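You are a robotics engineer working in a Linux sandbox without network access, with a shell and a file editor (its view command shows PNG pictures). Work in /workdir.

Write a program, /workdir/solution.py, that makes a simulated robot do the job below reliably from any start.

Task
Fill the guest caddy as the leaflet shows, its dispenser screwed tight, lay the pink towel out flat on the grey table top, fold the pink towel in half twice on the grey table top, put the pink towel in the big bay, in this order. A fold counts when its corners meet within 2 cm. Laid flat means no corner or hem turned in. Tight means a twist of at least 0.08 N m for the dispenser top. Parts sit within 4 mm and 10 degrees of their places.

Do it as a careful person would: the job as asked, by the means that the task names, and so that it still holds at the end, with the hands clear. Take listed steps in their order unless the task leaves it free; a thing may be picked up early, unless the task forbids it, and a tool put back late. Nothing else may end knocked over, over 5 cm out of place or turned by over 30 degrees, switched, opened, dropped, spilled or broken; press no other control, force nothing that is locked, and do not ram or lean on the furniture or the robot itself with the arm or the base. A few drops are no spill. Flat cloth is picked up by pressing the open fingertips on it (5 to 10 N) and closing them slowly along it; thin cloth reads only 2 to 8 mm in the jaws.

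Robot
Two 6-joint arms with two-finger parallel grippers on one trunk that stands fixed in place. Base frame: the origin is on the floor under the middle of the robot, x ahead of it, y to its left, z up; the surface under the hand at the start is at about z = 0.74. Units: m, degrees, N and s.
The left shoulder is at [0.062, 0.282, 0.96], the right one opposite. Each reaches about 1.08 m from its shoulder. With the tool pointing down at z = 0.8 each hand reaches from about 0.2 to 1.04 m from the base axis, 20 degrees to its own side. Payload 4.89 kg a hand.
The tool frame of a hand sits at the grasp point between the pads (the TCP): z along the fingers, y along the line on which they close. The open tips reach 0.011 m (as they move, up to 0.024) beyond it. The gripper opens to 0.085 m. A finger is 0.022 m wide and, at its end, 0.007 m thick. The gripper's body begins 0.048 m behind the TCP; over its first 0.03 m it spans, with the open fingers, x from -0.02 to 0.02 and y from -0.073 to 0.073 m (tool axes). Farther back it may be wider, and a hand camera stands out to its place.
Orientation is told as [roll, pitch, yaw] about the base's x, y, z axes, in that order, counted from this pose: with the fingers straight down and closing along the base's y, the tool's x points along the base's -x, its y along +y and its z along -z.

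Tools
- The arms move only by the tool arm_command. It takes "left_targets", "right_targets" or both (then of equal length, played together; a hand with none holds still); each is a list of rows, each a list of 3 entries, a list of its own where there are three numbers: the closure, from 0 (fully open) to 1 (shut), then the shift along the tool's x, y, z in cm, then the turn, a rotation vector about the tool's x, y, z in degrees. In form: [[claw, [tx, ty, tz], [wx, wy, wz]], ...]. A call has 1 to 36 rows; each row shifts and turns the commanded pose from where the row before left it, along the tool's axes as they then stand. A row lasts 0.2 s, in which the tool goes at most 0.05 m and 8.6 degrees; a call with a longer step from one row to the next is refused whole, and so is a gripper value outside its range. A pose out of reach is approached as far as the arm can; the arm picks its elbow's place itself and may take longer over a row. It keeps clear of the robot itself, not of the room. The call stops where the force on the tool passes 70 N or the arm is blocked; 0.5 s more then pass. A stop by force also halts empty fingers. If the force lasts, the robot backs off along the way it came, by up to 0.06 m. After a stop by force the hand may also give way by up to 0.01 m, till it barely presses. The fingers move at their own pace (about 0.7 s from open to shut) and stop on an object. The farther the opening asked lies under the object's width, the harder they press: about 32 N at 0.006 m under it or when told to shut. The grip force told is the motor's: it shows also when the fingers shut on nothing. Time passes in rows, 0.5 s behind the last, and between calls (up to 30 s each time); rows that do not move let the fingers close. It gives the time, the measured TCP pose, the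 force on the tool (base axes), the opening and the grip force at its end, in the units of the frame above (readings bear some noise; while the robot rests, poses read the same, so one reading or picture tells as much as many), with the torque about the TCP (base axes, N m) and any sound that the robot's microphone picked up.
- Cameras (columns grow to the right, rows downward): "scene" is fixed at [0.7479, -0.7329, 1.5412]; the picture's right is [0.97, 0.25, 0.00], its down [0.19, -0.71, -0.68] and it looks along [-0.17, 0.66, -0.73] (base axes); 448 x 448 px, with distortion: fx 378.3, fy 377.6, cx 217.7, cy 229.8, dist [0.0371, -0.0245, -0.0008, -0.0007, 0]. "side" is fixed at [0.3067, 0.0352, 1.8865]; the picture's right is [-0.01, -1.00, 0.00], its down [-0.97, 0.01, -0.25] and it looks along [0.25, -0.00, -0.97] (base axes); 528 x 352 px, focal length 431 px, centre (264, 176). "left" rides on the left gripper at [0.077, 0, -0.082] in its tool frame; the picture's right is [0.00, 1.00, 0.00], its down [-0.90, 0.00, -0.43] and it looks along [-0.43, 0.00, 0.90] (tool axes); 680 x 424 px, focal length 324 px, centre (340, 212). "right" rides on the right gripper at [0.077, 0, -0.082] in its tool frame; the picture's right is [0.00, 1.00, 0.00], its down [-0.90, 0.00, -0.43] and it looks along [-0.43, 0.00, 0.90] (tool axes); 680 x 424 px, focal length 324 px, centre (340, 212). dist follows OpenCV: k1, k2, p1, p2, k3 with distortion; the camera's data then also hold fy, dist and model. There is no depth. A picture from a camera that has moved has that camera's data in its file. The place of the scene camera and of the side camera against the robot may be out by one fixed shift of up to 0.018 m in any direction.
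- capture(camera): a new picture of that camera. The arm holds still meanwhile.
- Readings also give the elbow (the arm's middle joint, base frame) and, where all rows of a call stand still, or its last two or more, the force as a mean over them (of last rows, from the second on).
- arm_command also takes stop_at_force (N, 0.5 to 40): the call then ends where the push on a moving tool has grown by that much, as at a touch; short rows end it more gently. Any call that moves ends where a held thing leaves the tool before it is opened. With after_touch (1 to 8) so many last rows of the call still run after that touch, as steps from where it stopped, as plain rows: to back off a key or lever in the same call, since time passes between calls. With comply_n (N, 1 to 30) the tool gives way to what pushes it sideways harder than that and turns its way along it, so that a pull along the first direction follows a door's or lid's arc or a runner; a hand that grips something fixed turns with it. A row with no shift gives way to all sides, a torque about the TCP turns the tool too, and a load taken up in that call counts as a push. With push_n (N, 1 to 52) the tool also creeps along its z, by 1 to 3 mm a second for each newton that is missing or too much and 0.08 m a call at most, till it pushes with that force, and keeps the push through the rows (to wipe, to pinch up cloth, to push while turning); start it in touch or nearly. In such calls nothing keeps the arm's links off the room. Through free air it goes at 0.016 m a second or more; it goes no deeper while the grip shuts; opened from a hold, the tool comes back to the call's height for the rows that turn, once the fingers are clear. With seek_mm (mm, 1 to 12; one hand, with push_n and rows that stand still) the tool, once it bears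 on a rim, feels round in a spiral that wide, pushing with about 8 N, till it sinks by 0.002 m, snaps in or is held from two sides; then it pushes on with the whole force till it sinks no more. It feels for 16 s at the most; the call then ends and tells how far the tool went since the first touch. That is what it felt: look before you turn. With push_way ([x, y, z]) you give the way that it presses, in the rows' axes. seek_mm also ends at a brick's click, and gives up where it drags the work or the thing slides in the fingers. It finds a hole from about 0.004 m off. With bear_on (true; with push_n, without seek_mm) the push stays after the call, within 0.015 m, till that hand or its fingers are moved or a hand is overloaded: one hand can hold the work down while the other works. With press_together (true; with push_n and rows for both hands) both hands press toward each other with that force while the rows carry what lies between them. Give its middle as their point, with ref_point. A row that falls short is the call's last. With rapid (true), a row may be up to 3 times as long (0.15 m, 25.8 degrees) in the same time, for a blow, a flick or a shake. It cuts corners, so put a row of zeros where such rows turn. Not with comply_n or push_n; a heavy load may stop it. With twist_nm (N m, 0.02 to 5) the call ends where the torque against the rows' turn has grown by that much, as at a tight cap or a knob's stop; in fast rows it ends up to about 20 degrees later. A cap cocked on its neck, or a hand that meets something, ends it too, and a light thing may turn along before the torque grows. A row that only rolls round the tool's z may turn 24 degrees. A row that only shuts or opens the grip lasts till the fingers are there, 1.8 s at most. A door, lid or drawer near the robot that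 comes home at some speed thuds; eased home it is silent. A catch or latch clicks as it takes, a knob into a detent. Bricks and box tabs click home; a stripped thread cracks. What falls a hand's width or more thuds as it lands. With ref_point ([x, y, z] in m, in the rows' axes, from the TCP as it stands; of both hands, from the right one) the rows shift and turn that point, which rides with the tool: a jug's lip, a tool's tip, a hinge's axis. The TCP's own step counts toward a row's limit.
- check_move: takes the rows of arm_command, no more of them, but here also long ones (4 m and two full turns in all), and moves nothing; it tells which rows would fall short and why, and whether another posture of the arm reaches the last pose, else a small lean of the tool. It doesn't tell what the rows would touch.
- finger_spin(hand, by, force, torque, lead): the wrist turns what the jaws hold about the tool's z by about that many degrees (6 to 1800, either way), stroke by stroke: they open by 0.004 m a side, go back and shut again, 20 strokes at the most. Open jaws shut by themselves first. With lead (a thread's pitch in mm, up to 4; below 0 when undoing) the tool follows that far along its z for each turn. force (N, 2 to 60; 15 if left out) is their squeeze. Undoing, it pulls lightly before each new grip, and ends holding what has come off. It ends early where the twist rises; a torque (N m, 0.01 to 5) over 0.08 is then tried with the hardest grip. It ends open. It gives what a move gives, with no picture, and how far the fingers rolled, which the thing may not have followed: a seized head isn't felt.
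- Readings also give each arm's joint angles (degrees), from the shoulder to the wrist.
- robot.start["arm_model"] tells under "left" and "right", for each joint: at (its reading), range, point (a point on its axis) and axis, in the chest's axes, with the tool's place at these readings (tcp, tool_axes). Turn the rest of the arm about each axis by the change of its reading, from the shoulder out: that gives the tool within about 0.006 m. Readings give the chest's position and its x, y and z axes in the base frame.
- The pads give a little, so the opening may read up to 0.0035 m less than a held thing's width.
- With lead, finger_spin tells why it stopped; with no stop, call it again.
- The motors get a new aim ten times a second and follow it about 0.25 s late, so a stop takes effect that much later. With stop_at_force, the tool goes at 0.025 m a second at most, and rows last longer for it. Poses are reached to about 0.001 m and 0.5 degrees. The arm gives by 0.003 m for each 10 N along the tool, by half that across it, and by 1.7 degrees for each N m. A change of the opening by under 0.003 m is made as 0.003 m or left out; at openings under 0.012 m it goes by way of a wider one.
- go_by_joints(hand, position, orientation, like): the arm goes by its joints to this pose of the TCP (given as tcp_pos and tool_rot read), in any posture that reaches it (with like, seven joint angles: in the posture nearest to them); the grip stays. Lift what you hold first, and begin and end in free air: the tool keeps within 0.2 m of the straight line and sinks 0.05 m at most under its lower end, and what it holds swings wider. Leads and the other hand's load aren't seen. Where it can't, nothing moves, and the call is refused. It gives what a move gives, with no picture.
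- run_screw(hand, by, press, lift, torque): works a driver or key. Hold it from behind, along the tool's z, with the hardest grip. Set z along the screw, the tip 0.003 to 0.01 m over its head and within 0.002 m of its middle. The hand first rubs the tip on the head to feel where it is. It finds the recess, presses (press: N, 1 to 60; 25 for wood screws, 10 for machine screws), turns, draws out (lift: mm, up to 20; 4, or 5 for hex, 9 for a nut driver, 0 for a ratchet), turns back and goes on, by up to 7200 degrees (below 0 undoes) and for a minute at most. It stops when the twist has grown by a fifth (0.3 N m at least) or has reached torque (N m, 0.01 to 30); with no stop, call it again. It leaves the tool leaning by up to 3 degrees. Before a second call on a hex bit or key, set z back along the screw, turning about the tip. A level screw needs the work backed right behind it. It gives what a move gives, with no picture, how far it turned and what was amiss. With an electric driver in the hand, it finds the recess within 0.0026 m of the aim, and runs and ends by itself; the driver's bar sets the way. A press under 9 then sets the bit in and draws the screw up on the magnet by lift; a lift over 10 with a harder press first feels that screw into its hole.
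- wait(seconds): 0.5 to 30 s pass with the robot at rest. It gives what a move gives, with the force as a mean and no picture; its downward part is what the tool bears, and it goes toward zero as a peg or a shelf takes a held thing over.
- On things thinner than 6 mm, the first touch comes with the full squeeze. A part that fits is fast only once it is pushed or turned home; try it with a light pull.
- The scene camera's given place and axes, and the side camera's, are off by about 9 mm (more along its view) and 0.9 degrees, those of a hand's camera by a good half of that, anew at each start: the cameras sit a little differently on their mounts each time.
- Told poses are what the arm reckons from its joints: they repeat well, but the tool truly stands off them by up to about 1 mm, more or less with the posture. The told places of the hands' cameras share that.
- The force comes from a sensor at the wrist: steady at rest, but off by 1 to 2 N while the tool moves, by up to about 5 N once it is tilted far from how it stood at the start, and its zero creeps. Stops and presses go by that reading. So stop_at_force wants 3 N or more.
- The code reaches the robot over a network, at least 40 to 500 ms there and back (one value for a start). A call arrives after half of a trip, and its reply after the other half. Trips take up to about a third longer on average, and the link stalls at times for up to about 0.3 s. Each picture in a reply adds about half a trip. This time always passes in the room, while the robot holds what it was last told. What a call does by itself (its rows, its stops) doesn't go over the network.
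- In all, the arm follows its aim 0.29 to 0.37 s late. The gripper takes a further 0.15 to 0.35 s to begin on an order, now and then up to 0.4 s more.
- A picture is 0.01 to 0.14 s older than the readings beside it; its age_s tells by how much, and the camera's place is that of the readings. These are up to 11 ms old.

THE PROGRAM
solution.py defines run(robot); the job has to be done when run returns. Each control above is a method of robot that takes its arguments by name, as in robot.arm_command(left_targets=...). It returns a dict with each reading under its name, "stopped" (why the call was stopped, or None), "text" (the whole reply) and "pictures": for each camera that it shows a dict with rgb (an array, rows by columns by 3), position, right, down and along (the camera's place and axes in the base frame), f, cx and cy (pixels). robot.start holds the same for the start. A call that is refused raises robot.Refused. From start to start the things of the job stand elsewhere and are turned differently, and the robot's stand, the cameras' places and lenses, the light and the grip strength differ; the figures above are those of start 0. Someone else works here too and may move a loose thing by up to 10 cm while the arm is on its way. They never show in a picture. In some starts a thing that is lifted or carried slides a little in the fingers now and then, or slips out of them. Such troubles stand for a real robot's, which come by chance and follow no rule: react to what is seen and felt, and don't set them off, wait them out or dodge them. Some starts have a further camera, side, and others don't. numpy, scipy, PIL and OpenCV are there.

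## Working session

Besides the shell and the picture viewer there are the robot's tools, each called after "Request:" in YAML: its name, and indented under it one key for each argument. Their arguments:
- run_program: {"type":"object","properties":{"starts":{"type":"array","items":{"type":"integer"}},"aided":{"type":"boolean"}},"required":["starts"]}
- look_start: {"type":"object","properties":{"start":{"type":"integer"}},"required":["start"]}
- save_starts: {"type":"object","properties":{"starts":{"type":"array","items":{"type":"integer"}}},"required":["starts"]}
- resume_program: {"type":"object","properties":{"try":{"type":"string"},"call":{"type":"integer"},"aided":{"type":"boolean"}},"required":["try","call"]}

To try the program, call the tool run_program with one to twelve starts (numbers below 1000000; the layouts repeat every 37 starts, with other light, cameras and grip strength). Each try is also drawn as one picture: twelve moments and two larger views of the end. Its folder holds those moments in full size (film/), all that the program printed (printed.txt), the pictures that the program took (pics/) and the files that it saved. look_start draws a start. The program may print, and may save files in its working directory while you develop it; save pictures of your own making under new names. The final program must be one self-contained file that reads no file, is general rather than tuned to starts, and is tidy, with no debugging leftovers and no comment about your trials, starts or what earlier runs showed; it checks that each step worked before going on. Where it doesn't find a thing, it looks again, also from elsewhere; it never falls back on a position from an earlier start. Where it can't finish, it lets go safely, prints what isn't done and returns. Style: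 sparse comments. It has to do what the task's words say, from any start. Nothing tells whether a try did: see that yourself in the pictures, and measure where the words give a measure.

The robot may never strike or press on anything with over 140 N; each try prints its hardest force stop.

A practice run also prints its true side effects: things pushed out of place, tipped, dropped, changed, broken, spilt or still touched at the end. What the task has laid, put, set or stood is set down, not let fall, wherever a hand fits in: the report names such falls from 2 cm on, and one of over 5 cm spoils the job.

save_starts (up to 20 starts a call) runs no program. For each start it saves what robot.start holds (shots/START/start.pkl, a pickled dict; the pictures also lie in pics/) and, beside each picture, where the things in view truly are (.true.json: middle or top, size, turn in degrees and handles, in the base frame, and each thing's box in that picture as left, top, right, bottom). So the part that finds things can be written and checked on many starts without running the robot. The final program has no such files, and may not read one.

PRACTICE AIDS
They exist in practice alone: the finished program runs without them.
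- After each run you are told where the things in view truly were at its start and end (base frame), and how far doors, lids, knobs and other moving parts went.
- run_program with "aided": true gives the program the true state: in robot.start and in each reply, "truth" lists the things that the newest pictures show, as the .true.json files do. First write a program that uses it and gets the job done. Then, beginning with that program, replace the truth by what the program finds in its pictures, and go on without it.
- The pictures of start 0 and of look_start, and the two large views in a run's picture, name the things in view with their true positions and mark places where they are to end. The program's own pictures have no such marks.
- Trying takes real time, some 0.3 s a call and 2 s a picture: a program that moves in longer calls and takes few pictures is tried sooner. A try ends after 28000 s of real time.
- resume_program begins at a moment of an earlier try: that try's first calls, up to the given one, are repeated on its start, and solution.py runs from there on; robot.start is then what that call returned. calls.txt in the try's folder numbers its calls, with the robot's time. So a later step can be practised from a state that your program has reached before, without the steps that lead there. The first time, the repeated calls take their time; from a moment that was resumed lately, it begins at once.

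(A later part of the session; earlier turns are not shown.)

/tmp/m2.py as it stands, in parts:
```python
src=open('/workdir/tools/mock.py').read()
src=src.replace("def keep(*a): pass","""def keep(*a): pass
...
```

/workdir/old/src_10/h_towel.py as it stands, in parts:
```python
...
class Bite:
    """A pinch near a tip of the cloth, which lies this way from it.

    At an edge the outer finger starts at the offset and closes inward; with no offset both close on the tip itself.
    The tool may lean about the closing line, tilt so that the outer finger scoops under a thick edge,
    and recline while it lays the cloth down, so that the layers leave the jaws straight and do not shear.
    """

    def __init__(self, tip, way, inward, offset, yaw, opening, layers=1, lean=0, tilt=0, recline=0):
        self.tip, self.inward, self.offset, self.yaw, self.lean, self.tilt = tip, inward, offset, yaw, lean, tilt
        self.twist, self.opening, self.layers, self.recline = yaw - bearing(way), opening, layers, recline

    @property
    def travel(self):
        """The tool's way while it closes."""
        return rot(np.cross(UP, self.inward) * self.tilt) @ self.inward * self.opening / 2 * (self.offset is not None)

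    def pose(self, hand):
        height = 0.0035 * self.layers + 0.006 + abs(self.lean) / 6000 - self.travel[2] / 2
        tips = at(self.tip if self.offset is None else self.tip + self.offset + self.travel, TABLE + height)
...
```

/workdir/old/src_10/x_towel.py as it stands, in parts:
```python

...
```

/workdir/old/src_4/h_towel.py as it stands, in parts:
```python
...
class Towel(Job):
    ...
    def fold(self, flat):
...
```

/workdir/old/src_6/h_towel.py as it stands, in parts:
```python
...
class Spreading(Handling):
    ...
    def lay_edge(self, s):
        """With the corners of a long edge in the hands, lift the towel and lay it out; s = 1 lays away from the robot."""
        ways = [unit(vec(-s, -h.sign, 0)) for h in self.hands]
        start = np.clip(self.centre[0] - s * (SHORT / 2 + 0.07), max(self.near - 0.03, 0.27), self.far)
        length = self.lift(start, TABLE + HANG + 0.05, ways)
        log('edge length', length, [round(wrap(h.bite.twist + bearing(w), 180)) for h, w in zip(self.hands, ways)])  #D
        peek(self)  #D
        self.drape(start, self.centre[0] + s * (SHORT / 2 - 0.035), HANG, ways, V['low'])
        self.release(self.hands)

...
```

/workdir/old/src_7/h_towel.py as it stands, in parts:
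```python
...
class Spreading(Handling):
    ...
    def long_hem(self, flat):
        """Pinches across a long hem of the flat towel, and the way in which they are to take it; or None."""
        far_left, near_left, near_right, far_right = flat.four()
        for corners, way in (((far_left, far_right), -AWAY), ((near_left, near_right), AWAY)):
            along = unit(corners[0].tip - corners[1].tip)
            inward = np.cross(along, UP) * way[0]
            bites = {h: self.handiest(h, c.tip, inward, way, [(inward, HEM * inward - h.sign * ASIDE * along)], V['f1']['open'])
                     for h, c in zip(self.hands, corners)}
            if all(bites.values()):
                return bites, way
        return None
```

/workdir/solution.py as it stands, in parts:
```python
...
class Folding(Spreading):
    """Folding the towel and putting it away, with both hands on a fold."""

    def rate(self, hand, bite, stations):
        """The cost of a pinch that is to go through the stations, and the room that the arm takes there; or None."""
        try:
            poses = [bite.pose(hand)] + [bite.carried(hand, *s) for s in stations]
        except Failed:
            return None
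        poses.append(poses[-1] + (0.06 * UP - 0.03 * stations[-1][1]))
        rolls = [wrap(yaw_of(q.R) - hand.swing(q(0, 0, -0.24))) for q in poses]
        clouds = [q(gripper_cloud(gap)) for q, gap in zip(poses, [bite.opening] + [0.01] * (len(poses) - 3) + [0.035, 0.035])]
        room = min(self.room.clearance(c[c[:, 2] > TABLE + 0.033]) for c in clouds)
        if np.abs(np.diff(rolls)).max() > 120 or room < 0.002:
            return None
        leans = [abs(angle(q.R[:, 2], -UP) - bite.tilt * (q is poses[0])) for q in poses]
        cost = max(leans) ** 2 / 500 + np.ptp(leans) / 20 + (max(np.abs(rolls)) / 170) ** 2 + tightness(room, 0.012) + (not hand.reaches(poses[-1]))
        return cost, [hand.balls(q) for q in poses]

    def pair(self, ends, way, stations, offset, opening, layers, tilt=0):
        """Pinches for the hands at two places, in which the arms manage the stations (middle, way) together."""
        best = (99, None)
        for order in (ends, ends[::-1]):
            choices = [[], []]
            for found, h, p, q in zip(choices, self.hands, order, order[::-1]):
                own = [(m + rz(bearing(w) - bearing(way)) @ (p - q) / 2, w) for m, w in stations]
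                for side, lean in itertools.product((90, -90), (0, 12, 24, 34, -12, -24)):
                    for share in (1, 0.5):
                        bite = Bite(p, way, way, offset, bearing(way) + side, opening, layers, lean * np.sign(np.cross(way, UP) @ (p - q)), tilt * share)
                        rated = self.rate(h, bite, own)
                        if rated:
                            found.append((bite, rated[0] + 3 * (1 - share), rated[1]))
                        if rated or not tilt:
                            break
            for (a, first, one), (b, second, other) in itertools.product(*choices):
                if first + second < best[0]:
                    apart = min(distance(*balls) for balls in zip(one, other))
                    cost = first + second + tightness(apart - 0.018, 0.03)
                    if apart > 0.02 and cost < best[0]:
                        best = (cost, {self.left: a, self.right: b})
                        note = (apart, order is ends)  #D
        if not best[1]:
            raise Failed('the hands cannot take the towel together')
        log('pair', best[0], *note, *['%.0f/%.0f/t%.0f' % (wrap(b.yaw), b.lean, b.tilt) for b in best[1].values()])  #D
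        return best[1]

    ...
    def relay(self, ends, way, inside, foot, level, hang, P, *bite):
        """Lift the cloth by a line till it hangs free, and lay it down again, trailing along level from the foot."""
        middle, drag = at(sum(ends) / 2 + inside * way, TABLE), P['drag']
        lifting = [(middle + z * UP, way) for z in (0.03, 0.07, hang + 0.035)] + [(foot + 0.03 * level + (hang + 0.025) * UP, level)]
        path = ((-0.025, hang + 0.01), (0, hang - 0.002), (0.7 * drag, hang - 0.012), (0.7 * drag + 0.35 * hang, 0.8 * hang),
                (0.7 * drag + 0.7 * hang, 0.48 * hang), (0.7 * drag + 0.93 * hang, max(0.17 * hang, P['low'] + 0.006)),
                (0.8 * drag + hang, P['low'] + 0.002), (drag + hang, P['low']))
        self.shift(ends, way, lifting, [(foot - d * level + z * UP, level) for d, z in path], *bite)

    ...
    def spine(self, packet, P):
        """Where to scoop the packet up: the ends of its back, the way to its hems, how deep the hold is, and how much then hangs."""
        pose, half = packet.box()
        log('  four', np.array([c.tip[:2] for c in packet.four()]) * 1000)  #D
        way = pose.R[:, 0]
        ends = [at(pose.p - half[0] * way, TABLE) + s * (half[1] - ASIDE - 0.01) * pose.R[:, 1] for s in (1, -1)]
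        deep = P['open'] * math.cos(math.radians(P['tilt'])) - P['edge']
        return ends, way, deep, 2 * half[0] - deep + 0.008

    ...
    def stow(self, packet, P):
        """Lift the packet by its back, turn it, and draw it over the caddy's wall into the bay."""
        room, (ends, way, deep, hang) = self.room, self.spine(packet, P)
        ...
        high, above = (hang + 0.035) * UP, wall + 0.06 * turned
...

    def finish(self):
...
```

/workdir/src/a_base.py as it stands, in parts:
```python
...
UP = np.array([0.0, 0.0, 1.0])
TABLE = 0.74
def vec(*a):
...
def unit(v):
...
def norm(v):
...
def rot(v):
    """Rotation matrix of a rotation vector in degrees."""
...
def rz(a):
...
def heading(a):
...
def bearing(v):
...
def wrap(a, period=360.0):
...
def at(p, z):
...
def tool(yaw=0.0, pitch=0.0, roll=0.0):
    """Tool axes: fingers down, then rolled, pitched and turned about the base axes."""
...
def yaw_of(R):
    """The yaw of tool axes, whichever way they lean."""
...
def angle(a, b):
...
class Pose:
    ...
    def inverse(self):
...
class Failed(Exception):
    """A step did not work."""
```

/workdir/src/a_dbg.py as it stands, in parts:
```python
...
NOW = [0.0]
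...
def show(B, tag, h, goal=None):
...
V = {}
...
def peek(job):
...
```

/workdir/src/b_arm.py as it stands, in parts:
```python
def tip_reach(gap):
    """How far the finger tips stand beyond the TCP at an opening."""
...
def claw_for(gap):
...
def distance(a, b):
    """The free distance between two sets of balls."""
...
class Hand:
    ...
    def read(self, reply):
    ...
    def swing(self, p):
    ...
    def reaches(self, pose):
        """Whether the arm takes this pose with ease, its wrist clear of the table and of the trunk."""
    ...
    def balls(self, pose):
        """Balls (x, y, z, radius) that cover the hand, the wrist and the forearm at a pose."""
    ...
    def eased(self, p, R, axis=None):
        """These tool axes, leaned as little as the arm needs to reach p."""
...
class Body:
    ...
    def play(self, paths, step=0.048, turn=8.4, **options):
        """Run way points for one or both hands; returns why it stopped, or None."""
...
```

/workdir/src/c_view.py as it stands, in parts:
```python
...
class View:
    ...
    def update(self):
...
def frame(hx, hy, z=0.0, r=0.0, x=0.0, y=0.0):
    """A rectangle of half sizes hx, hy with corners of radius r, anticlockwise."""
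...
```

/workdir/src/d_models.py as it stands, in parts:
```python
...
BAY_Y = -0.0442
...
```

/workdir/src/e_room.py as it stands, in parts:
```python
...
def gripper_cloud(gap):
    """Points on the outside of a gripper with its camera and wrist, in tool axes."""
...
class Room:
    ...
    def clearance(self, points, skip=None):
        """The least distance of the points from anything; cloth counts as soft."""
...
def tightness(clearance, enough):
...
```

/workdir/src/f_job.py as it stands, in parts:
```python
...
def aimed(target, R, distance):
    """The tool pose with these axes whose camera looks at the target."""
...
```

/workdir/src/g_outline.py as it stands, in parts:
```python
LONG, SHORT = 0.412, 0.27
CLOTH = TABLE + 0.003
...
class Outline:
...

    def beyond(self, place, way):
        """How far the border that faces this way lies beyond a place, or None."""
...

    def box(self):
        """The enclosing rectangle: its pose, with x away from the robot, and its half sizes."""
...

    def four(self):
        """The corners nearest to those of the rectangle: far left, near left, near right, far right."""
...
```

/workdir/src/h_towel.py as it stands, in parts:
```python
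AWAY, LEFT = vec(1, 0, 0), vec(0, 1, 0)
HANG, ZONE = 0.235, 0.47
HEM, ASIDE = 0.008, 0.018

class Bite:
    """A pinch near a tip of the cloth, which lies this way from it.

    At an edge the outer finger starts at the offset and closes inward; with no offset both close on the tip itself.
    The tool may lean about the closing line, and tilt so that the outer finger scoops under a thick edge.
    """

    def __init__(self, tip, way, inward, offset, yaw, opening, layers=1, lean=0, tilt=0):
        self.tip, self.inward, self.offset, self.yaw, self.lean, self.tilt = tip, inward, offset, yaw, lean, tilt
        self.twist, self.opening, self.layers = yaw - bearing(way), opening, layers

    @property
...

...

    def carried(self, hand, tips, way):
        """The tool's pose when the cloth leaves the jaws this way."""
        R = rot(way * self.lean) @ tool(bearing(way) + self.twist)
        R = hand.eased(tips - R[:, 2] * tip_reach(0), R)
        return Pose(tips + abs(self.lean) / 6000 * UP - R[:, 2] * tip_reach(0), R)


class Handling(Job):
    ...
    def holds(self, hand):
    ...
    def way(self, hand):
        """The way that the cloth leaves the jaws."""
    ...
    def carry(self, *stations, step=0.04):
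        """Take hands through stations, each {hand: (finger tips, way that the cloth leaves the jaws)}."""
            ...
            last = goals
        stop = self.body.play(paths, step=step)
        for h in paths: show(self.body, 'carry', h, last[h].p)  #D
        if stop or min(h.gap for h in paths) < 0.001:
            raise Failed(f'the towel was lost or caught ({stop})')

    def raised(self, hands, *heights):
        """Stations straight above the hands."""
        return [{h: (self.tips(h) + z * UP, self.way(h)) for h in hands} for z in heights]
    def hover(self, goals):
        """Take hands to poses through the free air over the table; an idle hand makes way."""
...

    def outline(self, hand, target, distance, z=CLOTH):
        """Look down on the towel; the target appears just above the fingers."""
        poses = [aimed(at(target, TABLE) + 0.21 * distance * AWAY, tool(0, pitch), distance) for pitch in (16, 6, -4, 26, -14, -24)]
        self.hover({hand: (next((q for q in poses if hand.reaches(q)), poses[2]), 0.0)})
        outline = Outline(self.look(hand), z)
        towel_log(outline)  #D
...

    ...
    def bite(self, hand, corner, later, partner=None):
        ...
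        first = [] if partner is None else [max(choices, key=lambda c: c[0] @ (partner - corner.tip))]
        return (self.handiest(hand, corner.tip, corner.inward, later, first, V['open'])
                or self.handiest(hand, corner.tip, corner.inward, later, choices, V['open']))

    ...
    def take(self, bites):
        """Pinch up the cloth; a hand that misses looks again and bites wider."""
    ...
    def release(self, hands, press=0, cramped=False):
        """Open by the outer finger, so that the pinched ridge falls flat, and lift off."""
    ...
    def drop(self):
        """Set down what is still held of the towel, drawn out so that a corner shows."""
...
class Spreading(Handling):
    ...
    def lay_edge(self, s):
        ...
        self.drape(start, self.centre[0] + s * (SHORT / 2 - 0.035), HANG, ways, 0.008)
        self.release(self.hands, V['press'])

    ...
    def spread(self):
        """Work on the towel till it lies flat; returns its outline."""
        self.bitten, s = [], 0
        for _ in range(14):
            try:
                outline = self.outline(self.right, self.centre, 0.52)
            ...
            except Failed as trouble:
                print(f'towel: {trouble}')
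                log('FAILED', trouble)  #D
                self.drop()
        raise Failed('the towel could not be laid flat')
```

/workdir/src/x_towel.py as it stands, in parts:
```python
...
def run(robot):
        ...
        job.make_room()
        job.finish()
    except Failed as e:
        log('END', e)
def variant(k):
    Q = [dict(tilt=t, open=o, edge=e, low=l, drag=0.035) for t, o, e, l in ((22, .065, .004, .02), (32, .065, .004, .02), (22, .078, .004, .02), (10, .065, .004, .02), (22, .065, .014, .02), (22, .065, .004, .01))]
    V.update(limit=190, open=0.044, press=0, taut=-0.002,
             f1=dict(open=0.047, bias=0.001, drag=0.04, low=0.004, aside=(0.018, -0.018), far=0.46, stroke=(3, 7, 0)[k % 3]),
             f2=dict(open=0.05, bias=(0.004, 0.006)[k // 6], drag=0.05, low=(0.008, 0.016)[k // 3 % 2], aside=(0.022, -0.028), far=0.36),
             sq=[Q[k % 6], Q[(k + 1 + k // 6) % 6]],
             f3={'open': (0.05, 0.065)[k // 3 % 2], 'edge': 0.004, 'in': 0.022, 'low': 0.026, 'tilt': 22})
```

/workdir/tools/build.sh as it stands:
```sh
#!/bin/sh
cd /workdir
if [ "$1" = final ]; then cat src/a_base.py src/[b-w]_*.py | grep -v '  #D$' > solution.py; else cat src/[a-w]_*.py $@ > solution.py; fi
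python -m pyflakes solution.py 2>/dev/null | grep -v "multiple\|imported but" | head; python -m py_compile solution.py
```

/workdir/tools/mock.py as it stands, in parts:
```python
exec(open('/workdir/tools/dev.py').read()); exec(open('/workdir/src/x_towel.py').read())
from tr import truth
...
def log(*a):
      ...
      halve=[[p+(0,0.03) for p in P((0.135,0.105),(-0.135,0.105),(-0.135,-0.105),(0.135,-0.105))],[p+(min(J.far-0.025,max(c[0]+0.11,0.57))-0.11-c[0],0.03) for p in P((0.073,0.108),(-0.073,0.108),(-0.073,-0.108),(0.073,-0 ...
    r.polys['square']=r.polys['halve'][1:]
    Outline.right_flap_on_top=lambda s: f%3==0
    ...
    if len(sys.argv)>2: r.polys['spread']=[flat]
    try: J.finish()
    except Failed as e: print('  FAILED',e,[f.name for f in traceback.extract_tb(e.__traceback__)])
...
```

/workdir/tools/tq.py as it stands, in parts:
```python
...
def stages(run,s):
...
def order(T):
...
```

```bash
cd /workdir; grep -n "recline" -r old/src_10/*.py | cut -c1-260; sed -n '/def halve/,/def stow/p' old/src_10/i_fold.py; for s in 17 54; do grep -A22 "FLAT" runs/025_start$s/log.txt | grep "carry\|Tp\|pinch" | cut -c1-200; done
```

```text
old/src_10/h_towel.py:13:    and recline while it lays the cloth down, so that the layers leave the jaws straight and do not shear.
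old/src_10/h_towel.py:16:    def __init__(self, tip, way, inward, offset, yaw, opening, layers=1, lean=0, tilt=0, recline=0):
old/src_10/h_towel.py:18:        self.twist, self.opening, self.layers, self.recline = yaw - bearing(way), opening, layers, recline
old/src_10/h_towel.py:34:        R = rot(way * self.lean) @ rot(np.cross(way, UP) * self.recline * laid) @ tool(bearing(way) + self.twist)
old/src_10/h_towel.py:156:            if h.bite.recline and h.R[2, 2] > -0.96:
old/src_10/i_fold.py:19:        short = abs(90 - angle(poses[0].R[:, 1], UP) ) - bite.tilt, abs(90 - angle(poses[-1].R[:, 1], UP)) - bite.recline
old/src_10/i_fold.py:24:    def pair(self, ends, way, stations, offset, opening, layers, tilt=0, recline=0):
old/src_10/i_fold.py:32:                    for share in (1, 0.6, 0) if recline or tilt else (1,):
old/src_10/i_fold.py:34:                                    lean * np.sign(np.cross(way, UP) @ (p - q)), tilt * share, recline * share)
old/src_10/i_fold.py:49:        log('pair', best[0], *note, *['%.0f/%.0f/t%.0f/r%.0f' % (wrap(b.yaw), b.lean, b.tilt, b.recline) for b in best[1].values()])  #D
old/src_10/i_fold.py:78:        self.shift(ends, way, lifting, [(foot - d * level + z * UP, level) for d, z in path], None, P['open'], layers, 0, P['recline'])
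old/src_10/x_towel.py:18:             f1=dict(open=0.047, bias=0.001, drag=0.04, low=(0.004, 0.009)[k % 2], recline=(0, 40)[k % 2], aside=(0.018, -0.018), far=0.46),
old/src_10/x_towel.py:19:             f2=dict(open=0.05, bias=0.004, drag=0.05, low=(0.012, 0.016, 0.02)[k % 3], recline=(45, 55, 45)[k % 3], aside=(0.022, -0.028), far=0.36),
    def halve(self, outline, foot, way, length, layers, P):
        """Lift the cloth by its middle line and lay both halves down together, their hems trailing this way."""
        tips = sorted((c.tip for c in outline.four()), key=lambda p: (p - outline.middle) @ np.cross(UP, way))
        log('  four', np.array(tips)[:, :2] * 1000)  #D
        ends = [(tips[0] + tips[1]) / 2, (tips[2] + tips[3]) / 2]
        along = unit(ends[1] - ends[0])
        way, level = np.cross(along, UP), way
        ends = [p + s * along + P['bias'] * way for p, s in zip(ends, P['aside'])]
        middle, hang, drag = at(sum(ends) / 2, TABLE), length / 2 - 0.012, P['drag']
        lifting = [(middle + z * UP, way) for z in (0.03, 0.07, hang + 0.035)] + [(foot + 0.03 * level + (hang + 0.025) * UP, level)]
        path = ((-0.025, hang + 0.01), (0, hang - 0.002), (0.7 * drag, hang - 0.012), (0.7 * drag + 0.35 * hang, 0.8 * hang),
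                (0.7 * drag + 0.7 * hang, 0.48 * hang), (0.7 * drag + 0.93 * hang, max(0.17 * hang, P['low'] + 0.006)),
                (0.8 * drag + hang, P['low'] + 0.002), (drag + hang, P['low']))
        self.shift(ends, way, lifting, [(foot - d * level + z * UP, level) for d, z in path], None, P['open'], layers, 0, P['recline'])
        return self.outline(self.right, foot - (length / 4 + drag) * level, P['far'], CLOTH + 0.004 * layers)

    def stow(self, packet, level):
 173 pinch 47 c-1 l off [ 0.2 -0.6 -4.6] yaw 4 F [1.2,-0.5,7.3] gap 6.3 
 173 pinch 47 c-1 r off [-1.4  0.3 -4.3] yaw 4 F [0.1,-0.1,7.5] gap 6.1 
 174 carry l off [ 0.3  1.  -3.5] yaw 4 F [-0.6,-0.4,-0.3] gap 6.1 
 174 carry r off [-0.1 -0.3 -2.2] yaw 4 F [0.0,-0.7,-0.1] gap 5.7 
 179 carry l off [-0.9  0.3 -0.3] yaw 0 F [-0.6,-0.3,-0.7] gap 6.1 
 179 carry r off [-0.3  0.3 -1.5] yaw 0 F [-0.2,-0.5,-0.1] gap 5.7 
 179   Tp [[0.67,0.047,0.768],[0.395,0.038,0.767],[0.391,0.063,0.767],[0.666,0.053,0.767]] 0.080 0.975 sides [0.275,0.025,0.275,0.007]
 186 carry l off [0.8 0.1 3.1] yaw -0 F [0.3,2.2,6.3] gap 4.8 
 186 carry r off [0.5 0.6 1.9] yaw 0 F [-0.5,0.7,2.8] gap 5.7 
 186   Tp [[0.672,-0.031,0.743],[0.394,-0.034,0.743],[0.389,-0.023,0.748],[0.668,-0.02,0.75]] 0.500 0.764 sides [0.278,0.013,0.279,0.014]
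 217 pinch 50 c-1 l off [ 1.  -0.5 -3.6] yaw -90 F [0.9,-1.3,10.5] gap 10.7 
 217 pinch 50 c-1 r off [ 0.3  0.7 -3.7] yaw 90 F [-1.5,-0.9,10.4] gap 8.8 
 150 pinch 47 c-1 l off [ 1.8  0.  -3.8] yaw 5 F [0.2,-0.8,7.4] gap 6.0 
 150 pinch 47 c-1 r off [ 0.7  0.4 -3.7] yaw 5 F [-0.0,-1.4,7.2] gap 6.0 
 151 carry l off [-0.6  0.2 -3.9] yaw 5 F [-0.2,-0.5,-1.2] gap 5.5 
 151 carry r off [-0.1  0.2 -3.5] yaw 5 F [0.2,0.4,-0.8] gap 5.5 
 155 carry l off [-0.2  0.6  0.1] yaw 0 F [-0.2,-1.1,-1.0] gap 5.5 
 155 carry r off [ 1.1 -0.5  0.6] yaw -0 F [0.2,-0.9,-0.4] gap 5.5 
 155   Tp [[0.673,0.039,0.77],[0.403,0.056,0.768],[0.396,0.063,0.768],[0.67,0.054,0.77]] 0.080 0.976 sides [0.271,0.01,0.274,0.015]
 162 carry l off [ 1.4 -0.1  1.2] yaw 3 F [-0.3,-1.1,1.0] gap 5.5 
 162 carry r off [-1.1 -0.2  0.1] yaw 0 F [1.2,-0.9,0.2] gap 5.5 
 162   Tp [[0.677,-0.032,0.743],[0.399,-0.029,0.743],[0.394,-0.022,0.749],[0.673,-0.022,0.75]] 0.500 0.764 sides [0.278,0.01,0.279,0.013]
 186 pinch 50 c-1 l off [ 0.8 -1.  -3.1] yaw -90 F [-0.4,-1.2,11.0] gap 8.4 
 186 pinch 50 c-1 r off [ 0.1  0.4 -3.4] yaw 90 F [-0.4,1.2,11.3] gap 8.4 
```

```bash
cd /workdir; sed -n 30,40p old/src_10/h_towel.py; sed -n '/def shift/,/def halve/p' old/src_10/i_fold.py; cat > /tmp/a.py <<'E'
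import sys; sys.path.insert(0,'/workdir/tools')
from tq import *
for run in ('025','026'):
  for s in (17,54,91,128,165,202,16,53,90,33,70,107):
    S=[a for a in stages(run,s) if 'after' in a]
    if not S: continue
    fl,nl,nr,fr=order(S[0]['before']); a=S[0]; H,P=a['peek'][0],a['peek'][1]
    print(run,s,'splay',int((H[fl]-H[fr])[1]),int((H[nl]-H[nr])[1]),'hang',int((H[fr]-H[fl])[2]),int((H[nr]-H[nl])[2]),'laid',int((P[fl]-P[fr])[1]),int((P[nl]-P[nr])[1]),'z',int(H[:,2].mean()))
E
python /tmp/a.py
```

```text
        return Pose(tips - R[:, 2] * tip_reach(self.opening), R)

    def carried(self, hand, tips, way, laid=0):
        """The tool's pose when the cloth leaves the jaws this way, with that share of it laid down."""
        R = rot(way * self.lean) @ rot(np.cross(way, UP) * self.recline * laid) @ tool(bearing(way) + self.twist)
        R = hand.eased(tips - R[:, 2] * tip_reach(0), R)
        return Pose(tips + abs(self.lean) / 6000 * UP - R[:, 2] * tip_reach(0), R)


class Handling(Job):
    """Looking at, pinching and carrying cloth."""
    def shift(self, ends, way, lifting, laying, *bite):
        """Pinch the cloth at both ends of a line and take that line through stations (middle, way) that end on a surface."""
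        lifting = [s + (0,) for s in lifting]
        laying = [s + (share,) for s, share in zip(laying, np.linspace(-0.3, 1.3, len(laying)).clip(0, 1))]
        self.take(self.pair(ends, way, lifting[1:] + laying[::3] + laying[-1:], *bite))
        span = (self.tips(self.left) - self.tips(self.right)) * (1, 1, 0)
        span += V['taut'] * unit(span)
        for stations, step in ((lifting[:1], 0.025), (lifting[1:], 0.025), (laying, 0.014)):
            self.carry(*[{h: (m + h.sign * rz(bearing(w) - bearing(way)) @ span / 2, w, laid) for h in self.hands} for m, w, laid in stations], step=step)
            if len(stations) > 1: peek(self)  #D
        self.release(self.hands, cramped=bite[0] is not None)
        self.hover({})

    def halve(self, outline, foot, way, length, layers, P):
025 17 splay 6 25 hang 1 0 laid 11 11 z 27
025 54 splay 15 7 hang 0 0 laid 10 7 z 29
025 91 splay 6 16 hang 0 1 laid 8 9 z 27
025 128 splay 19 24 hang 1 1 laid 11 9 z 27
025 165 splay 27 5 hang -4 -3 laid 4 12 z 28
025 202 splay 20 13 hang 2 1 laid 13 8 z 27
025 16 splay 19 12 hang 0 0 laid 15 10 z 29
025 90 splay 8 10 hang -2 4 laid 8 9 z 27
025 33 splay 26 8 hang -1 0 laid 10 8 z 28
025 70 splay 18 8 hang -1 -1 laid 13 7 z 27
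025 107 splay 18 25 hang -1 0 laid 5 15 z 29
026 17 splay 7 5 hang -1 1 laid 10 16 z 28
026 54 splay 12 9 hang 0 3 laid 14 10 z 28
026 128 splay 10 16 hang 0 1 laid 16 10 z 29
026 165 splay 25 8 hang 0 -2 laid 20 12 z 28
026 202 splay 30 13 hang 2 1 laid 17 11 z 27
026 16 splay 13 5 hang 2 0 laid 12 7 z 28
026 53 splay 12 9 hang 0 -2 laid 17 9 z 30
026 90 splay 10 25 hang 0 1 laid 15 5 z 28
026 33 splay 29 8 hang -2 -2 laid 10 10 z 29
026 70 splay 5 8 hang 1 1 laid 11 8 z 27
026 107 splay 24 15 hang -1 -1 laid 7 9 z 28
```

```bash
cd /workdir; mkdir -p old/src_11; cp src/* old/src_11/; sed -n '/def release/,/def drop/p' old/src_10/h_towel.py; python - <<'E'
import re
p='src/h_towel.py'; s=open(p).read()
s=s.replace('''    The tool may lean about the closing line, and tilt so that the outer finger scoops under a thick edge.
    """

    def __init__(self, tip, way, inward, offset, yaw, opening, layers=1, lean=0, tilt=0):
        self.tip, self.inward, self.offset, self.yaw, self.lean, self.tilt = tip, inward, offset, yaw, lean, tilt
        self.twist, self.opening, self.layers = yaw - bearing(way), opening, layers
''','''    The tool may lean about the closing line, tilt so that the outer finger scoops under a thick edge,
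    and recline as it lays the cloth down, so that the layers do not shear.
    """

    def __init__(self, tip, way, inward, offset, yaw, opening, layers=1, lean=0, tilt=0, recline=0):
        self.tip, self.inward, self.offset, self.yaw, self.lean, self.tilt = tip, inward, offset, yaw, lean, tilt
        self.twist, self.opening, self.layers, self.recline = yaw - bearing(way), opening, layers, recline
''')
s=s.replace('''    def carried(self, hand, tips, way):
        """The tool's pose when the cloth leaves the jaws this way."""
        R = rot(way * self.lean) @ tool(bearing(way) + self.twist)
        R = hand.eased(tips - R[:, 2] * tip_reach(0), R)
''','''    def carried(self, hand, tips, way, most=0):
        """The tool's pose when the cloth leaves the jaws this way, reclined by so much at the most."""
        R = rot(np.cross(way, UP) * min(self.recline, most)) @ rot(way * self.lean) @ tool(bearing(way) + self.twist)
        R = hand.eased(tips - R[:, 2] * tip_reach(0), R)
''')
open(p,'w').write(s)
E
```

```text
    def release(self, hands, press=0, cramped=False):
        """Open by the outer finger, so that the pinched ridge falls flat, and lift off."""
        paths = {}
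        for h in hands:
            if h.bite.recline and h.R[2, 2] > -0.96:
                up, back = h.R[:, 1] * np.sign(h.R[2, 1]) * 0.009, unit(at(h.R[:, 2], 0)) * -0.028
                paths[h] = [(h.p + t * up, None, claw_for(h.gap + t * 0.018)) for t in (0.25, 0.5, 0.75, 1, 1, 1)]
                paths[h] += [(h.p + up + back + 0.006 * UP,)] + [(h.p + up + back + z * UP,) for z in (0.02, 0.06)]
                continue
            wider = 0.022 if cramped else h.bite.opening - h.gap
            out = unit(at(h.R[:, 1], 0)) * np.sign(wrap(h.bite.yaw - bearing(h.bite.inward))) * wider / 2
            shares = np.r_[0, 0, 0, 0, np.linspace(0, 1, 9), 1, 1] if press else (0.25, 0.5, 0.75, 1, 1, 1)
            paths[h] = [(h.p + t * out, None, claw_for(h.gap + t * wider) if t else 1.0) for t in shares]
            away = ((1, 0.02), (1, 0.04), (1, 0.06)) if cramped or press else ((1.3, 0.02), (1.35, 0.04), (1.4, 0.06)) if h.bite.offset is not None else ((1.5, 0.004), (1.9, 0.012), (1.9, 0.06))
            paths[h] += [(h.p + t * out + z * UP,) for t, z in away]
        if press:
            self.body.play({h: p[:-3] for h, p in paths.items()}, push_n=press)
            for h in hands: show(self.body, 'pressed', h)  #D
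            paths = {h: p[-3:] for h, p in paths.items()}
        self.body.play(paths, step=0.021)

    def drop(self):
```

```bash
cd /workdir; python - <<'E'
p='src/h_towel.py'; s=open(p).read()
a=s.index("    def release(self"); b=s.index("    def drop(self")
s=s[:a]+'''    def release(self, hands, cramped=False):
        """Open by the outer finger, so that the pinched ridge falls flat, and lift off."""
        paths = {}
        for h in hands:
            wider = 0.022 if cramped else h.bite.opening - h.gap
            out = unit(at(h.R[:, 1], 0)) * np.sign(wrap(h.bite.yaw - bearing(h.bite.inward))) * wider / 2
            away = [t * out + z * UP for t, z in (((1, 0.02), (1, 0.06)) if cramped else ((1.3, 0.02), (1.4, 0.06))
                                                  if h.bite.offset is not None else ((1.5, 0.004), (1.9, 0.012), (1.9, 0.06)))]
            if h.bite.recline and abs(h.R[2, 1]) > 0.28:
                wider, out = 0.018, h.R[:, 1] * np.sign(h.R[2, 1]) * 0.009
                away = [out - 0.028 * unit(at(h.R[:, 2], 0)) + z * UP for z in (0.006, 0.02, 0.06)]
            paths[h] = [(h.p + t * out, None, claw_for(h.gap + t * wider)) for t in (0.25, 0.5, 0.75, 1, 1, 1)]
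            paths[h] += [(h.p + away[min(k, len(away) - 1)],) for k in range(3)]
        self.body.play(paths, step=0.021)

'''+s[b:]
s=s.replace("self.release(self.hands, V['press'])","self.release(self.hands)").replace("V['open']","BITE").replace("HEM, ASIDE = 0.008, 0.018","HEM, ASIDE, BITE = 0.008, 0.018, 0.044")
s=s.replace('''    def outline(self, hand, target, distance, z=CLOTH):
        """Look down on the towel; the target appears just above the fingers."""
        poses = [aimed(at(target, TABLE) + 0.21 * distance * AWAY, tool(0, pitch), distance) for pitch in (16, 6, -4, 26, -14, -24)]
        self.hover({hand: (next((q for q in poses if hand.reaches(q)), poses[2]), 0.0)})
''','''    def outline(self, hand, target, distance, z=CLOTH, yaw=0, pitches=(16, 6, -4, 26, -14, -24)):
        """Look down on the towel; the target appears just above the fingers."""
        poses = [aimed(at(target, TABLE) + 0.21 * distance * heading(yaw), tool(yaw, pitch), distance) for pitch in pitches]
        self.hover({hand: (next((q for q in poses if hand.reaches(q)), poses[2]), 0.0)})
''')
s=s.replace('''        stop = self.body.play(paths, step=step)
        for h in paths: show(self.body, 'carry', h, last[h].p)  #D
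''','''        stop = self.body.play(paths, step=step)
        if 'held thing' in (stop or '') and min(h.gap for h in paths) > 0.002:
            log('carry on', stop[:80])  #D
            nearest = np.argmin(sum(np.linalg.norm([p for p, _ in path] - h.p, axis=1) for h, path in paths.items()))
            stop = self.body.play({h: path[nearest:] for h, path in paths.items()}, step=step)
        for h in paths: show(self.body, 'carry', h, last[h].p)  #D
''')
open(p,'w').write(s)
p='src/g_outline.py'; s=open(p).read()
a=s.index("    def beyond(self"); b=s.index("    def box(self")
s=s[:a]+s[b:]
s+='''
    def is_oblong(self, least, most):
        """Whether it fills a rectangle of a size between these."""
        size = 2 * self.box()[1]
        return self.whole and (size > least).all() and (size < most).all() and self.share * LONG * SHORT > 0.905 * size.prod()
'''
open(p,'w').write(s)
E
cat > src/i_fold.py <<'E'

# The least and the greatest size of the towel as it shows after one fold and after two.
PIECE, PACKET = ((0.27, 0.207), (0.296, 0.225)), ((0.138, 0.206), (0.165, 0.229))
SCOOP = 22


class Folding(Spreading):
    """Folding the towel and putting it away, with both hands on a fold."""

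    def rate(self, hand, bite, stations):
        """The cost of a pinch that is to go through the stations, and the room that the arm takes there; or None."""
        try:
            poses = [bite.pose(hand)] + [bite.carried(hand, *s) for s in stations]
        except Failed:
            return None
        poses.append(poses[-1] + (0.06 * UP - 0.03 * stations[-1][1]))
        rolls = [wrap(yaw_of(q.R) - hand.swing(q(0, 0, -0.24))) for q in poses]
        clouds = [q(gripper_cloud(gap)) for q, gap in zip(poses, [bite.opening] + [0.01] * (len(poses) - 3) + [0.035, 0.035])]
        room = min(self.room.clearance(c[c[:, 2] > TABLE + 0.033]) for c in clouds)
        plain = [rot(np.cross(bite.inward, UP) * bite.tilt)] + [rot(np.cross(w, UP) * min(bite.recline, most)) for _, w, most in stations]
        leans = [angle(q.R[:, 2], R @ -UP) for q, R in zip(poses, plain)]
        eased = any(abs(lean - abs(bite.lean)) > 1 for lean, s in zip(leans[1:], stations) if min(bite.recline, s[2]) > 0)
        if np.abs(np.diff(rolls)).max() > 120 or room < 0.002 or eased:
            return None
        cost = max(leans) ** 2 / 500 + np.ptp(leans) / 20 + (max(np.abs(rolls)) / 170) ** 2 + tightness(room, 0.012)
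        return cost + (not hand.reaches(poses[-1])), [hand.balls(q) for q in poses]

    def pair(self, ends, way, stations, offset, opening, layers, tilt=0, recline=0):
        """Pinches for the hands at two places, in which the arms manage the stations (middle, way, recline) together."""
        best = (99, None)
        for order in (ends, ends[::-1]):
            choices = [[], []]
            for found, h, p, q in zip(choices, self.hands, order, order[::-1]):
                own = [(m + rz(bearing(w) - bearing(way)) @ (p - q) / 2, w, most) for m, w, most in stations]
                for side, lean in itertools.product((90, -90), (0, 12, 24, 34, -12, -24)):
                    lean *= np.sign(np.cross(way, UP) @ (p - q))
                    for share in (1, 0.5) if tilt else (1, 0.85, 0.7, 0.5, 0):
                        bite = Bite(p, way, way, offset, bearing(way) + side, opening, layers, lean, tilt * share, recline * share)
                        rated = self.rate(h, bite, own)
                        if rated:
                            found.append((bite, rated[0] + 4 * (1 - share), rated[1]))
                            break
            for (a, first, one), (b, second, other) in itertools.product(*choices):
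                if first + second < best[0]:
                    apart = min(distance(*balls) for balls in zip(one, other))
                    cost = first + second + tightness(apart - 0.018, 0.03)
                    if apart > 0.02 and cost < best[0]:
                        best = (cost, {self.left: a, self.right: b})
                        note = (apart, order is ends)  #D
        if not best[1] and recline:
            return self.pair(ends, way, stations, offset, opening, layers, tilt, max(recline - 30, 0))
        if not best[1]:
            raise Failed('the hands cannot take the towel together')
        log('pair', best[0], *note, *['%.0f/%.0f/t%.0f/r%.0f' % (wrap(b.yaw), b.lean, b.tilt, b.recline) for b in best[1].values()])  #D
        return best[1]

    def shift(self, ends, way, lifting, laying, *bite):
        """Pinch the cloth at both ends of a line and take that line through stations that end on a surface."""
        self.take(self.pair(ends, way, lifting[1:] + laying[3::2], *bite))
        span = (self.tips(self.left) - self.tips(self.right)) * (1, 1, 0)
        span -= 0.002 * unit(span)
        for k, (stations, step) in enumerate(((lifting[:1], 0.025), (lifting[1:], 0.025), (laying, 0.014))):
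            self.carry(*[{h: (m + h.sign * rz(bearing(w) - bearing(way)) @ span / 2, w, most) for h in self.hands}
                         for m, w, most in stations], step=step)
            if k == 0 and self.left.bite.layers > 1 and self.left.gap < 0.0069:
                self.carry(*self.raised(self.hands, -0.022), step=0.012)
                raise Failed('a layer is not in the jaws')
            if len(stations) > 1: peek(self)  #D
        self.release(self.hands, cramped=bite[0] is not None)
        self.hover({})

    def relay(self, ends, way, inside, foot, level, hang, drag, low, last, *bite):
        """Lift the cloth by a line till it hangs free, and lay it down again, trailing along level from the foot."""
        middle = at(sum(ends) / 2 + inside * way, TABLE)
        lifting = [(middle + z * UP, way, 0) for z in (0.03, 0.07, hang + 0.035)] + [(foot + 0.03 * level + (hang + 0.025) * UP, level, 90)]
        path = ((-0.025, hang + 0.01, 90), (0, hang - 0.002, 90), (0.7 * drag, hang - 0.012, 90), (0.7 * drag + 0.35 * hang, 0.8 * hang, 90),
                (0.7 * drag + 0.7 * hang, 0.48 * hang, 35 + last / 2), (0.7 * drag + 0.93 * hang, max(0.17 * hang, low + 0.006), last),
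                (0.8 * drag + hang, low + 0.002, last), (drag + hang, low, last))
        self.shift(ends, way, lifting, [(foot - d * level + z * UP, level, most) for d, z, most in path], *bite)
        self.spot = foot - (drag + hang / 2) * level

    def halve(self, outline, foot, level, length, layers, P):
        """Lift the cloth by its middle line and lay both halves down together, their hems trailing this way."""
        tips = sorted((c.tip for c in outline.four()), key=lambda p: (p - outline.middle) @ np.cross(UP, level))
        ends = [(tips[0] + tips[1]) / 2, (tips[2] + tips[3]) / 2]
        along = unit(ends[1] - ends[0])
        way = np.cross(along, UP)
        ends = [p + s * along + P['bias'] * way for p, s in zip(ends, P['aside'])]
        self.relay(ends, way, 0, foot, level, length / 2 - 0.012, P['drag'], P['low'], P['last'], None, P['open'], layers, 0, P['recline'])

    def recess(self, packet):
        """How far the lowest layer's hem lies behind the foremost one, as seen from the open side."""
        pose, half = packet.box()
        side = self.outline(self.left, pose(half[0] - 0.01, half[1], 0), 0.27, CLOTH, pose.yaw - 90, (-33, -22, -10))
        points = pose.inverse()(side.points[side.real])
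        points = points[(points[:, :2] > half - 0.06).all(axis=1)]
        if len(points) < 10:
            raise Failed('the towel has been moved')
        return points[:, 0].max() - points[(points @ heading(75)).argmax(), 0]

    def spine(self, packet, opening):
        """Where to scoop the packet up: the ends of its back, the way to its hems, how deep the hold is, and how much then hangs."""
        pose, half = packet.box()
        way = pose.R[:, 0]
        ends = [at(pose.p - half[0] * way, TABLE) + s * (half[1] - 0.028) * pose.R[:, 1] for s in (1, -1)]
        deep = opening * math.cos(math.radians(SCOOP)) - 0.004
        return ends, way, deep, 2 * half[0] - deep + 0.008

    def square(self, packet, foot):
        """Lift the packet by its back and lay it down again, which draws its lowest layer forward."""
        ends, way, deep, hang = self.spine(packet, 0.065)
        self.relay(ends, way, deep, foot, AWAY, hang, 0.035, 0.02, 0, -0.004 * way, 0.065, 4, SCOOP)

    def stow(self, packet, opening):
        """Lift the packet by its back, turn it, and draw it over the caddy's wall into the bay."""
        room, (ends, way, deep, hang) = self.room, self.spine(packet, opening)
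        turned, middle, wall = -room.caddy.R[:, 1], sum(ends) / 2 + deep * way, room.caddy(0, -0.1335, 0)
        high, above, turn = (hang + 0.035) * UP, wall + 0.06 * turned, wrap(bearing(turned) - bearing(way))
        lifting = [(middle + d * way + z, way, 0) for d, z in ((0, 0.03 * UP), (0.02, 0.07 * UP), (0.04, high))]
        lifting += [((1 - t) * (middle + 0.04 * way) + t * above + high, rz(t * turn) @ way, 0) for t in (0.33, 0.67, 1)]
        path = ((-0.03, hang + 0.014), (0.015, hang + 0.012), (0.55 * hang, 0.02 + 0.65 * hang), (hang, 0.045),
                (hang + 0.018, 0.032), (hang + 0.022, 0.026))
        self.shift(ends, way, lifting, [(wall - d * turned + z * UP, turned, 0) for d, z in path], -0.004 * way, opening, 4, SCOOP)

    def is_stowed(self):
        caddy = self.room.caddy
        towel = self.outline(self.left, caddy(0, BAY_Y - 0.02, 0), 0.4, CLOTH + 0.018)
        inside = (np.abs(caddy.inverse()(towel.points)[:, :2] - (0, BAY_Y)) < (0.135, 0.101)).all(axis=1)
        log('stowed', inside.mean(), towel.share)  #D
        return inside.mean() > 0.85 and 0.22 < towel.share < 0.36

    def behold(self, folds):
        """The whole outline of the folded towel, looked for from farther off if it is not where it was laid."""
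        z = CLOTH + 0.004 * folds
        towel = self.outline(self.right, self.spot, 0.56 - 0.1 * folds, z)
        if not towel.whole:
            self.spot = self.outline(self.right, self.spot, 0.56, z).middle
            towel = self.outline(self.right, self.spot, 0.58 - 0.1 * folds, z)
        return towel

    def put_away(self):
        """Lay the towel flat, fold it twice and stow it; whenever it lies badly, begin anew."""
        (x, y, _), folds, squares, self.rounds = self.centre, 0, 0, 0
        for _ in range(18):
            try:
                towel = folds and self.behold(folds)
                foot = vec(min(self.far - 0.03, max(x + 0.15, 0.66)), y + 0.04, TABLE)
                if folds == 2 and towel.is_oblong(*PACKET):
                    recess = self.recess(towel)
                    log('recess', recess)  #D
                    if recess > V['recess'] and squares < V['squares']:
                        squares += 1
                        self.square(towel, foot - 0.015 * AWAY)
                    else:
                        self.stow(towel, 0.065 if recess > V['wide'] else 0.078)
                        if self.is_stowed():
                            return
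                        folds = 0
                elif folds and towel.is_oblong(*PIECE):
                    folds, squares = 2, 0
                    self.halve(towel, foot, AWAY, SHORT, 2, V['f2'])
                else:
                    if NOW[0] > V.get('limit', 1e9): break  #D
                    folds, self.spot = 0, self.centre
                    flat = self.spread()
                    if not flat:
                        break
                    folds = 1
                    self.halve(flat, vec(x, y + 0.18, TABLE), LEFT, LONG, 1, V['f1'])
            except Failed as trouble:
                print(f'towel: {trouble}')
                log('FAILED', trouble)  #D
                self.drop(in_place=True)
        raise Failed('the towel is not folded and in the bay')
E
python - <<'E'
p='/workdir/src/h_towel.py'; s=open(p).read()
s=s.replace('''    def drop(self):
        """Set down what is still held of the towel, drawn out so that a corner shows."""
        held, c = [h for h in self.hands if self.holds(h)], self.centre
        if len(held) == 2:
            self.release([self.right])
''','''    def drop(self, in_place=False):
        """Set down what is still held of the towel, drawn out so that a corner shows, or in place if it lies there already."""
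        held, c = [h for h in self.hands if self.holds(h)], self.centre
        if held and in_place and max(self.tips(h)[2] for h in held) < TABLE + 0.035:
            self.release(held)
            held = []
        if len(held) == 2:
            self.release([self.right])
''')
s=s.replace('''        """Work on the towel till it lies flat; returns its outline."""
        self.bitten, s = [], 0
        for _ in range(14):
''','''        """Work on the towel till it lies flat; returns its outline, or None."""
        self.bitten, s = [], 0
        while self.rounds < 30:
            self.rounds += 1
''')
s=s.replace("        raise Failed('the towel could not be laid flat')","        return None")
open(p,'w').write(s)
p='/workdir/src/x_towel.py'; s=open(p).read()
s=s.replace('job.finish()','job.put_away()')
s=s[:s.index('def variant')]+'''def variant(k):
    last = (0, 40)[k % 2]
    V.update(limit=200, recess=0.017, squares=1, wide=(0.0, 0.03)[k // 6],
             f1=dict(open=0.047, bias=0.001, drag=0.04, low=(0.004, 0.009)[k % 2], aside=(0.018, -0.018), last=last, recline=(60, 45, 60)[k // 2 % 3]),
             f2=dict(open=0.05, bias=0.005, drag=0.05, low=(0.012, 0.016)[k % 2], aside=(0.022, -0.031), last=last, recline=(80, 80, 60)[k // 2 % 3]))
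'''
open(p,'w').write(s)
p='/workdir/tools/mock.py'; s=open(p).read()
s=s.replace("try: J.finish()","try: J.put_away()")
s=s.replace("    r.polys['square']=r.polys['halve'][1:]","""    fx=min(J.far-0.03,max(c[0]+0.15,0.66))-0.11-c[0]
    r.polys['behold']=[[p+(0,0.04) for p in P((0.141,0.108),(-0.141,0.108),(-0.141,-0.108),(0.141,-0.108))],[p+(fx,0.04) for p in P((0.076,0.108),(-0.076,0.108),(-0.076,-0.108),(0.076,-0.108))]]
    r.polys['recess']=r.polys['behold'][1:]; r.polys['is_stowed']=[room.caddy(frame(0.11,0.075,y=BAY_Y))]""")
open(p,'w').write(s)
E
time python /tmp/m2.py "[(9,0),(9,1),(14,0),(14,1),(16,0),(16,1),(33,0),(33,1),(33,4)]" f 2>&1 | cut -c1-220
```

```text
start 9 [ 0.373 -0.16   0.74 ] 0.215 0.553 [-0.395  0.075]
    pair 0.763 0.070 False -0/-12/t0/r60 -0/12/t0/r60
    pair 2.168 0.042 False -90/-12/t0/r68 90/-12/t0/r68
    pair 2.058 0.054 True 90/-24/t22/r0 90/0/t22/r0
  time 128.59999999999997 calls 40 8
start 9 [ 0.373 -0.16   0.74 ] 0.215 0.553 [-0.395  0.075]
    pair 0.773 0.070 False -0/-12/t0/r60 -0/12/t0/r60
    pair 2.168 0.042 False -90/-12/t0/r68 90/-12/t0/r68
    pair 2.058 0.054 True 90/-24/t22/r0 90/0/t22/r0
  time 128.79999999999998 calls 40 8
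start 14 [ 0.444 -0.16   0.74 ] 0.215 0.624 [-0.395  0.075]
    pair 0.431 0.049 False -0/-12/t0/r60 -0/0/t0/r60
    pair 1.673 0.042 False -90/-0/t0/r68 90/0/t0/r68
    pair 1.523 0.051 True 90/-12/t22/r0 90/12/t22/r0
  time 128.6 calls 40 8
start 14 [ 0.444 -0.16   0.74 ] 0.215 0.624 [-0.395  0.075]
    pair 0.534 0.043 False -0/-0/t0/r60 -0/12/t0/r60
    pair 2.240 0.042 False -90/-12/t0/r68 90/-12/t0/r68
    pair 1.523 0.051 True 90/-12/t22/r0 90/12/t22/r0
  time 128.79999999999998 calls 40 8
start 16 [ 0.46 -0.16  0.74] 0.265 0.64 [-0.395  0.075]
    pair 0.395 0.051 False -0/-12/t0/r60 -0/0/t0/r60
    pair 1.654 0.042 False -90/-0/t0/r68 90/0/t0/r68
    pair 1.404 0.051 True 90/-12/t22/r0 90/12/t22/r0
  time 128.79999999999998 calls 40 8
start 16 [ 0.46 -0.16  0.74] 0.265 0.64 [-0.395  0.075]
    pair 0.436 0.045 False -0/-0/t0/r60 -0/12/t0/r60
    pair 1.653 0.042 False -90/-0/t0/r68 90/0/t0/r68
    pair 1.404 0.051 True 90/-12/t22/r0 90/12/t22/r0
  time 128.39999999999998 calls 40 8
start 33 [ 0.586 -0.111  0.74 ] 0.415 0.766 [-0.346  0.124]
    pair 0.391 0.071 False -0/-12/t0/r60 -0/0/t0/r60
    pair 1.720 0.042 False -90/-0/t0/r68 90/0/t0/r68
    pair 1.411 0.050 True 90/-12/t22/r0 90/12/t22/r0
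  time 128.79999999999998 calls 40 8
start 33 [ 0.586 -0.111  0.74 ] 0.415 0.766 [-0.346  0.124]
    pair 0.407 0.054 False -0/-12/t0/r60 -0/0/t0/r60
    pair 1.719 0.042 False -90/-0/t0/r68 90/0/t0/r68
    pair 1.411 0.050 True 90/-12/t22/r0 90/12/t22/r0
  time 128.39999999999998 calls 40 8
start 33 [ 0.586 -0.111  0.74 ] 0.415 0.766 [-0.346  0.124]
    pair 0.391 0.071 False -0/-12/t0/r60 -0/0/t0/r60
    pair 0.520 0.042 False -90/-0/t0/r60 90/0/t0/r60
    pair 1.411 0.050 True 90/-12/t22/r0 90/12/t22/r0
  time 128.4 calls 40 8
real	1m6.602s
user	1m6.482s
sys	0m0.192s
```

```bash
cd /workdir; tools/build.sh src/x_towel.py
```

```text
(no output)
```

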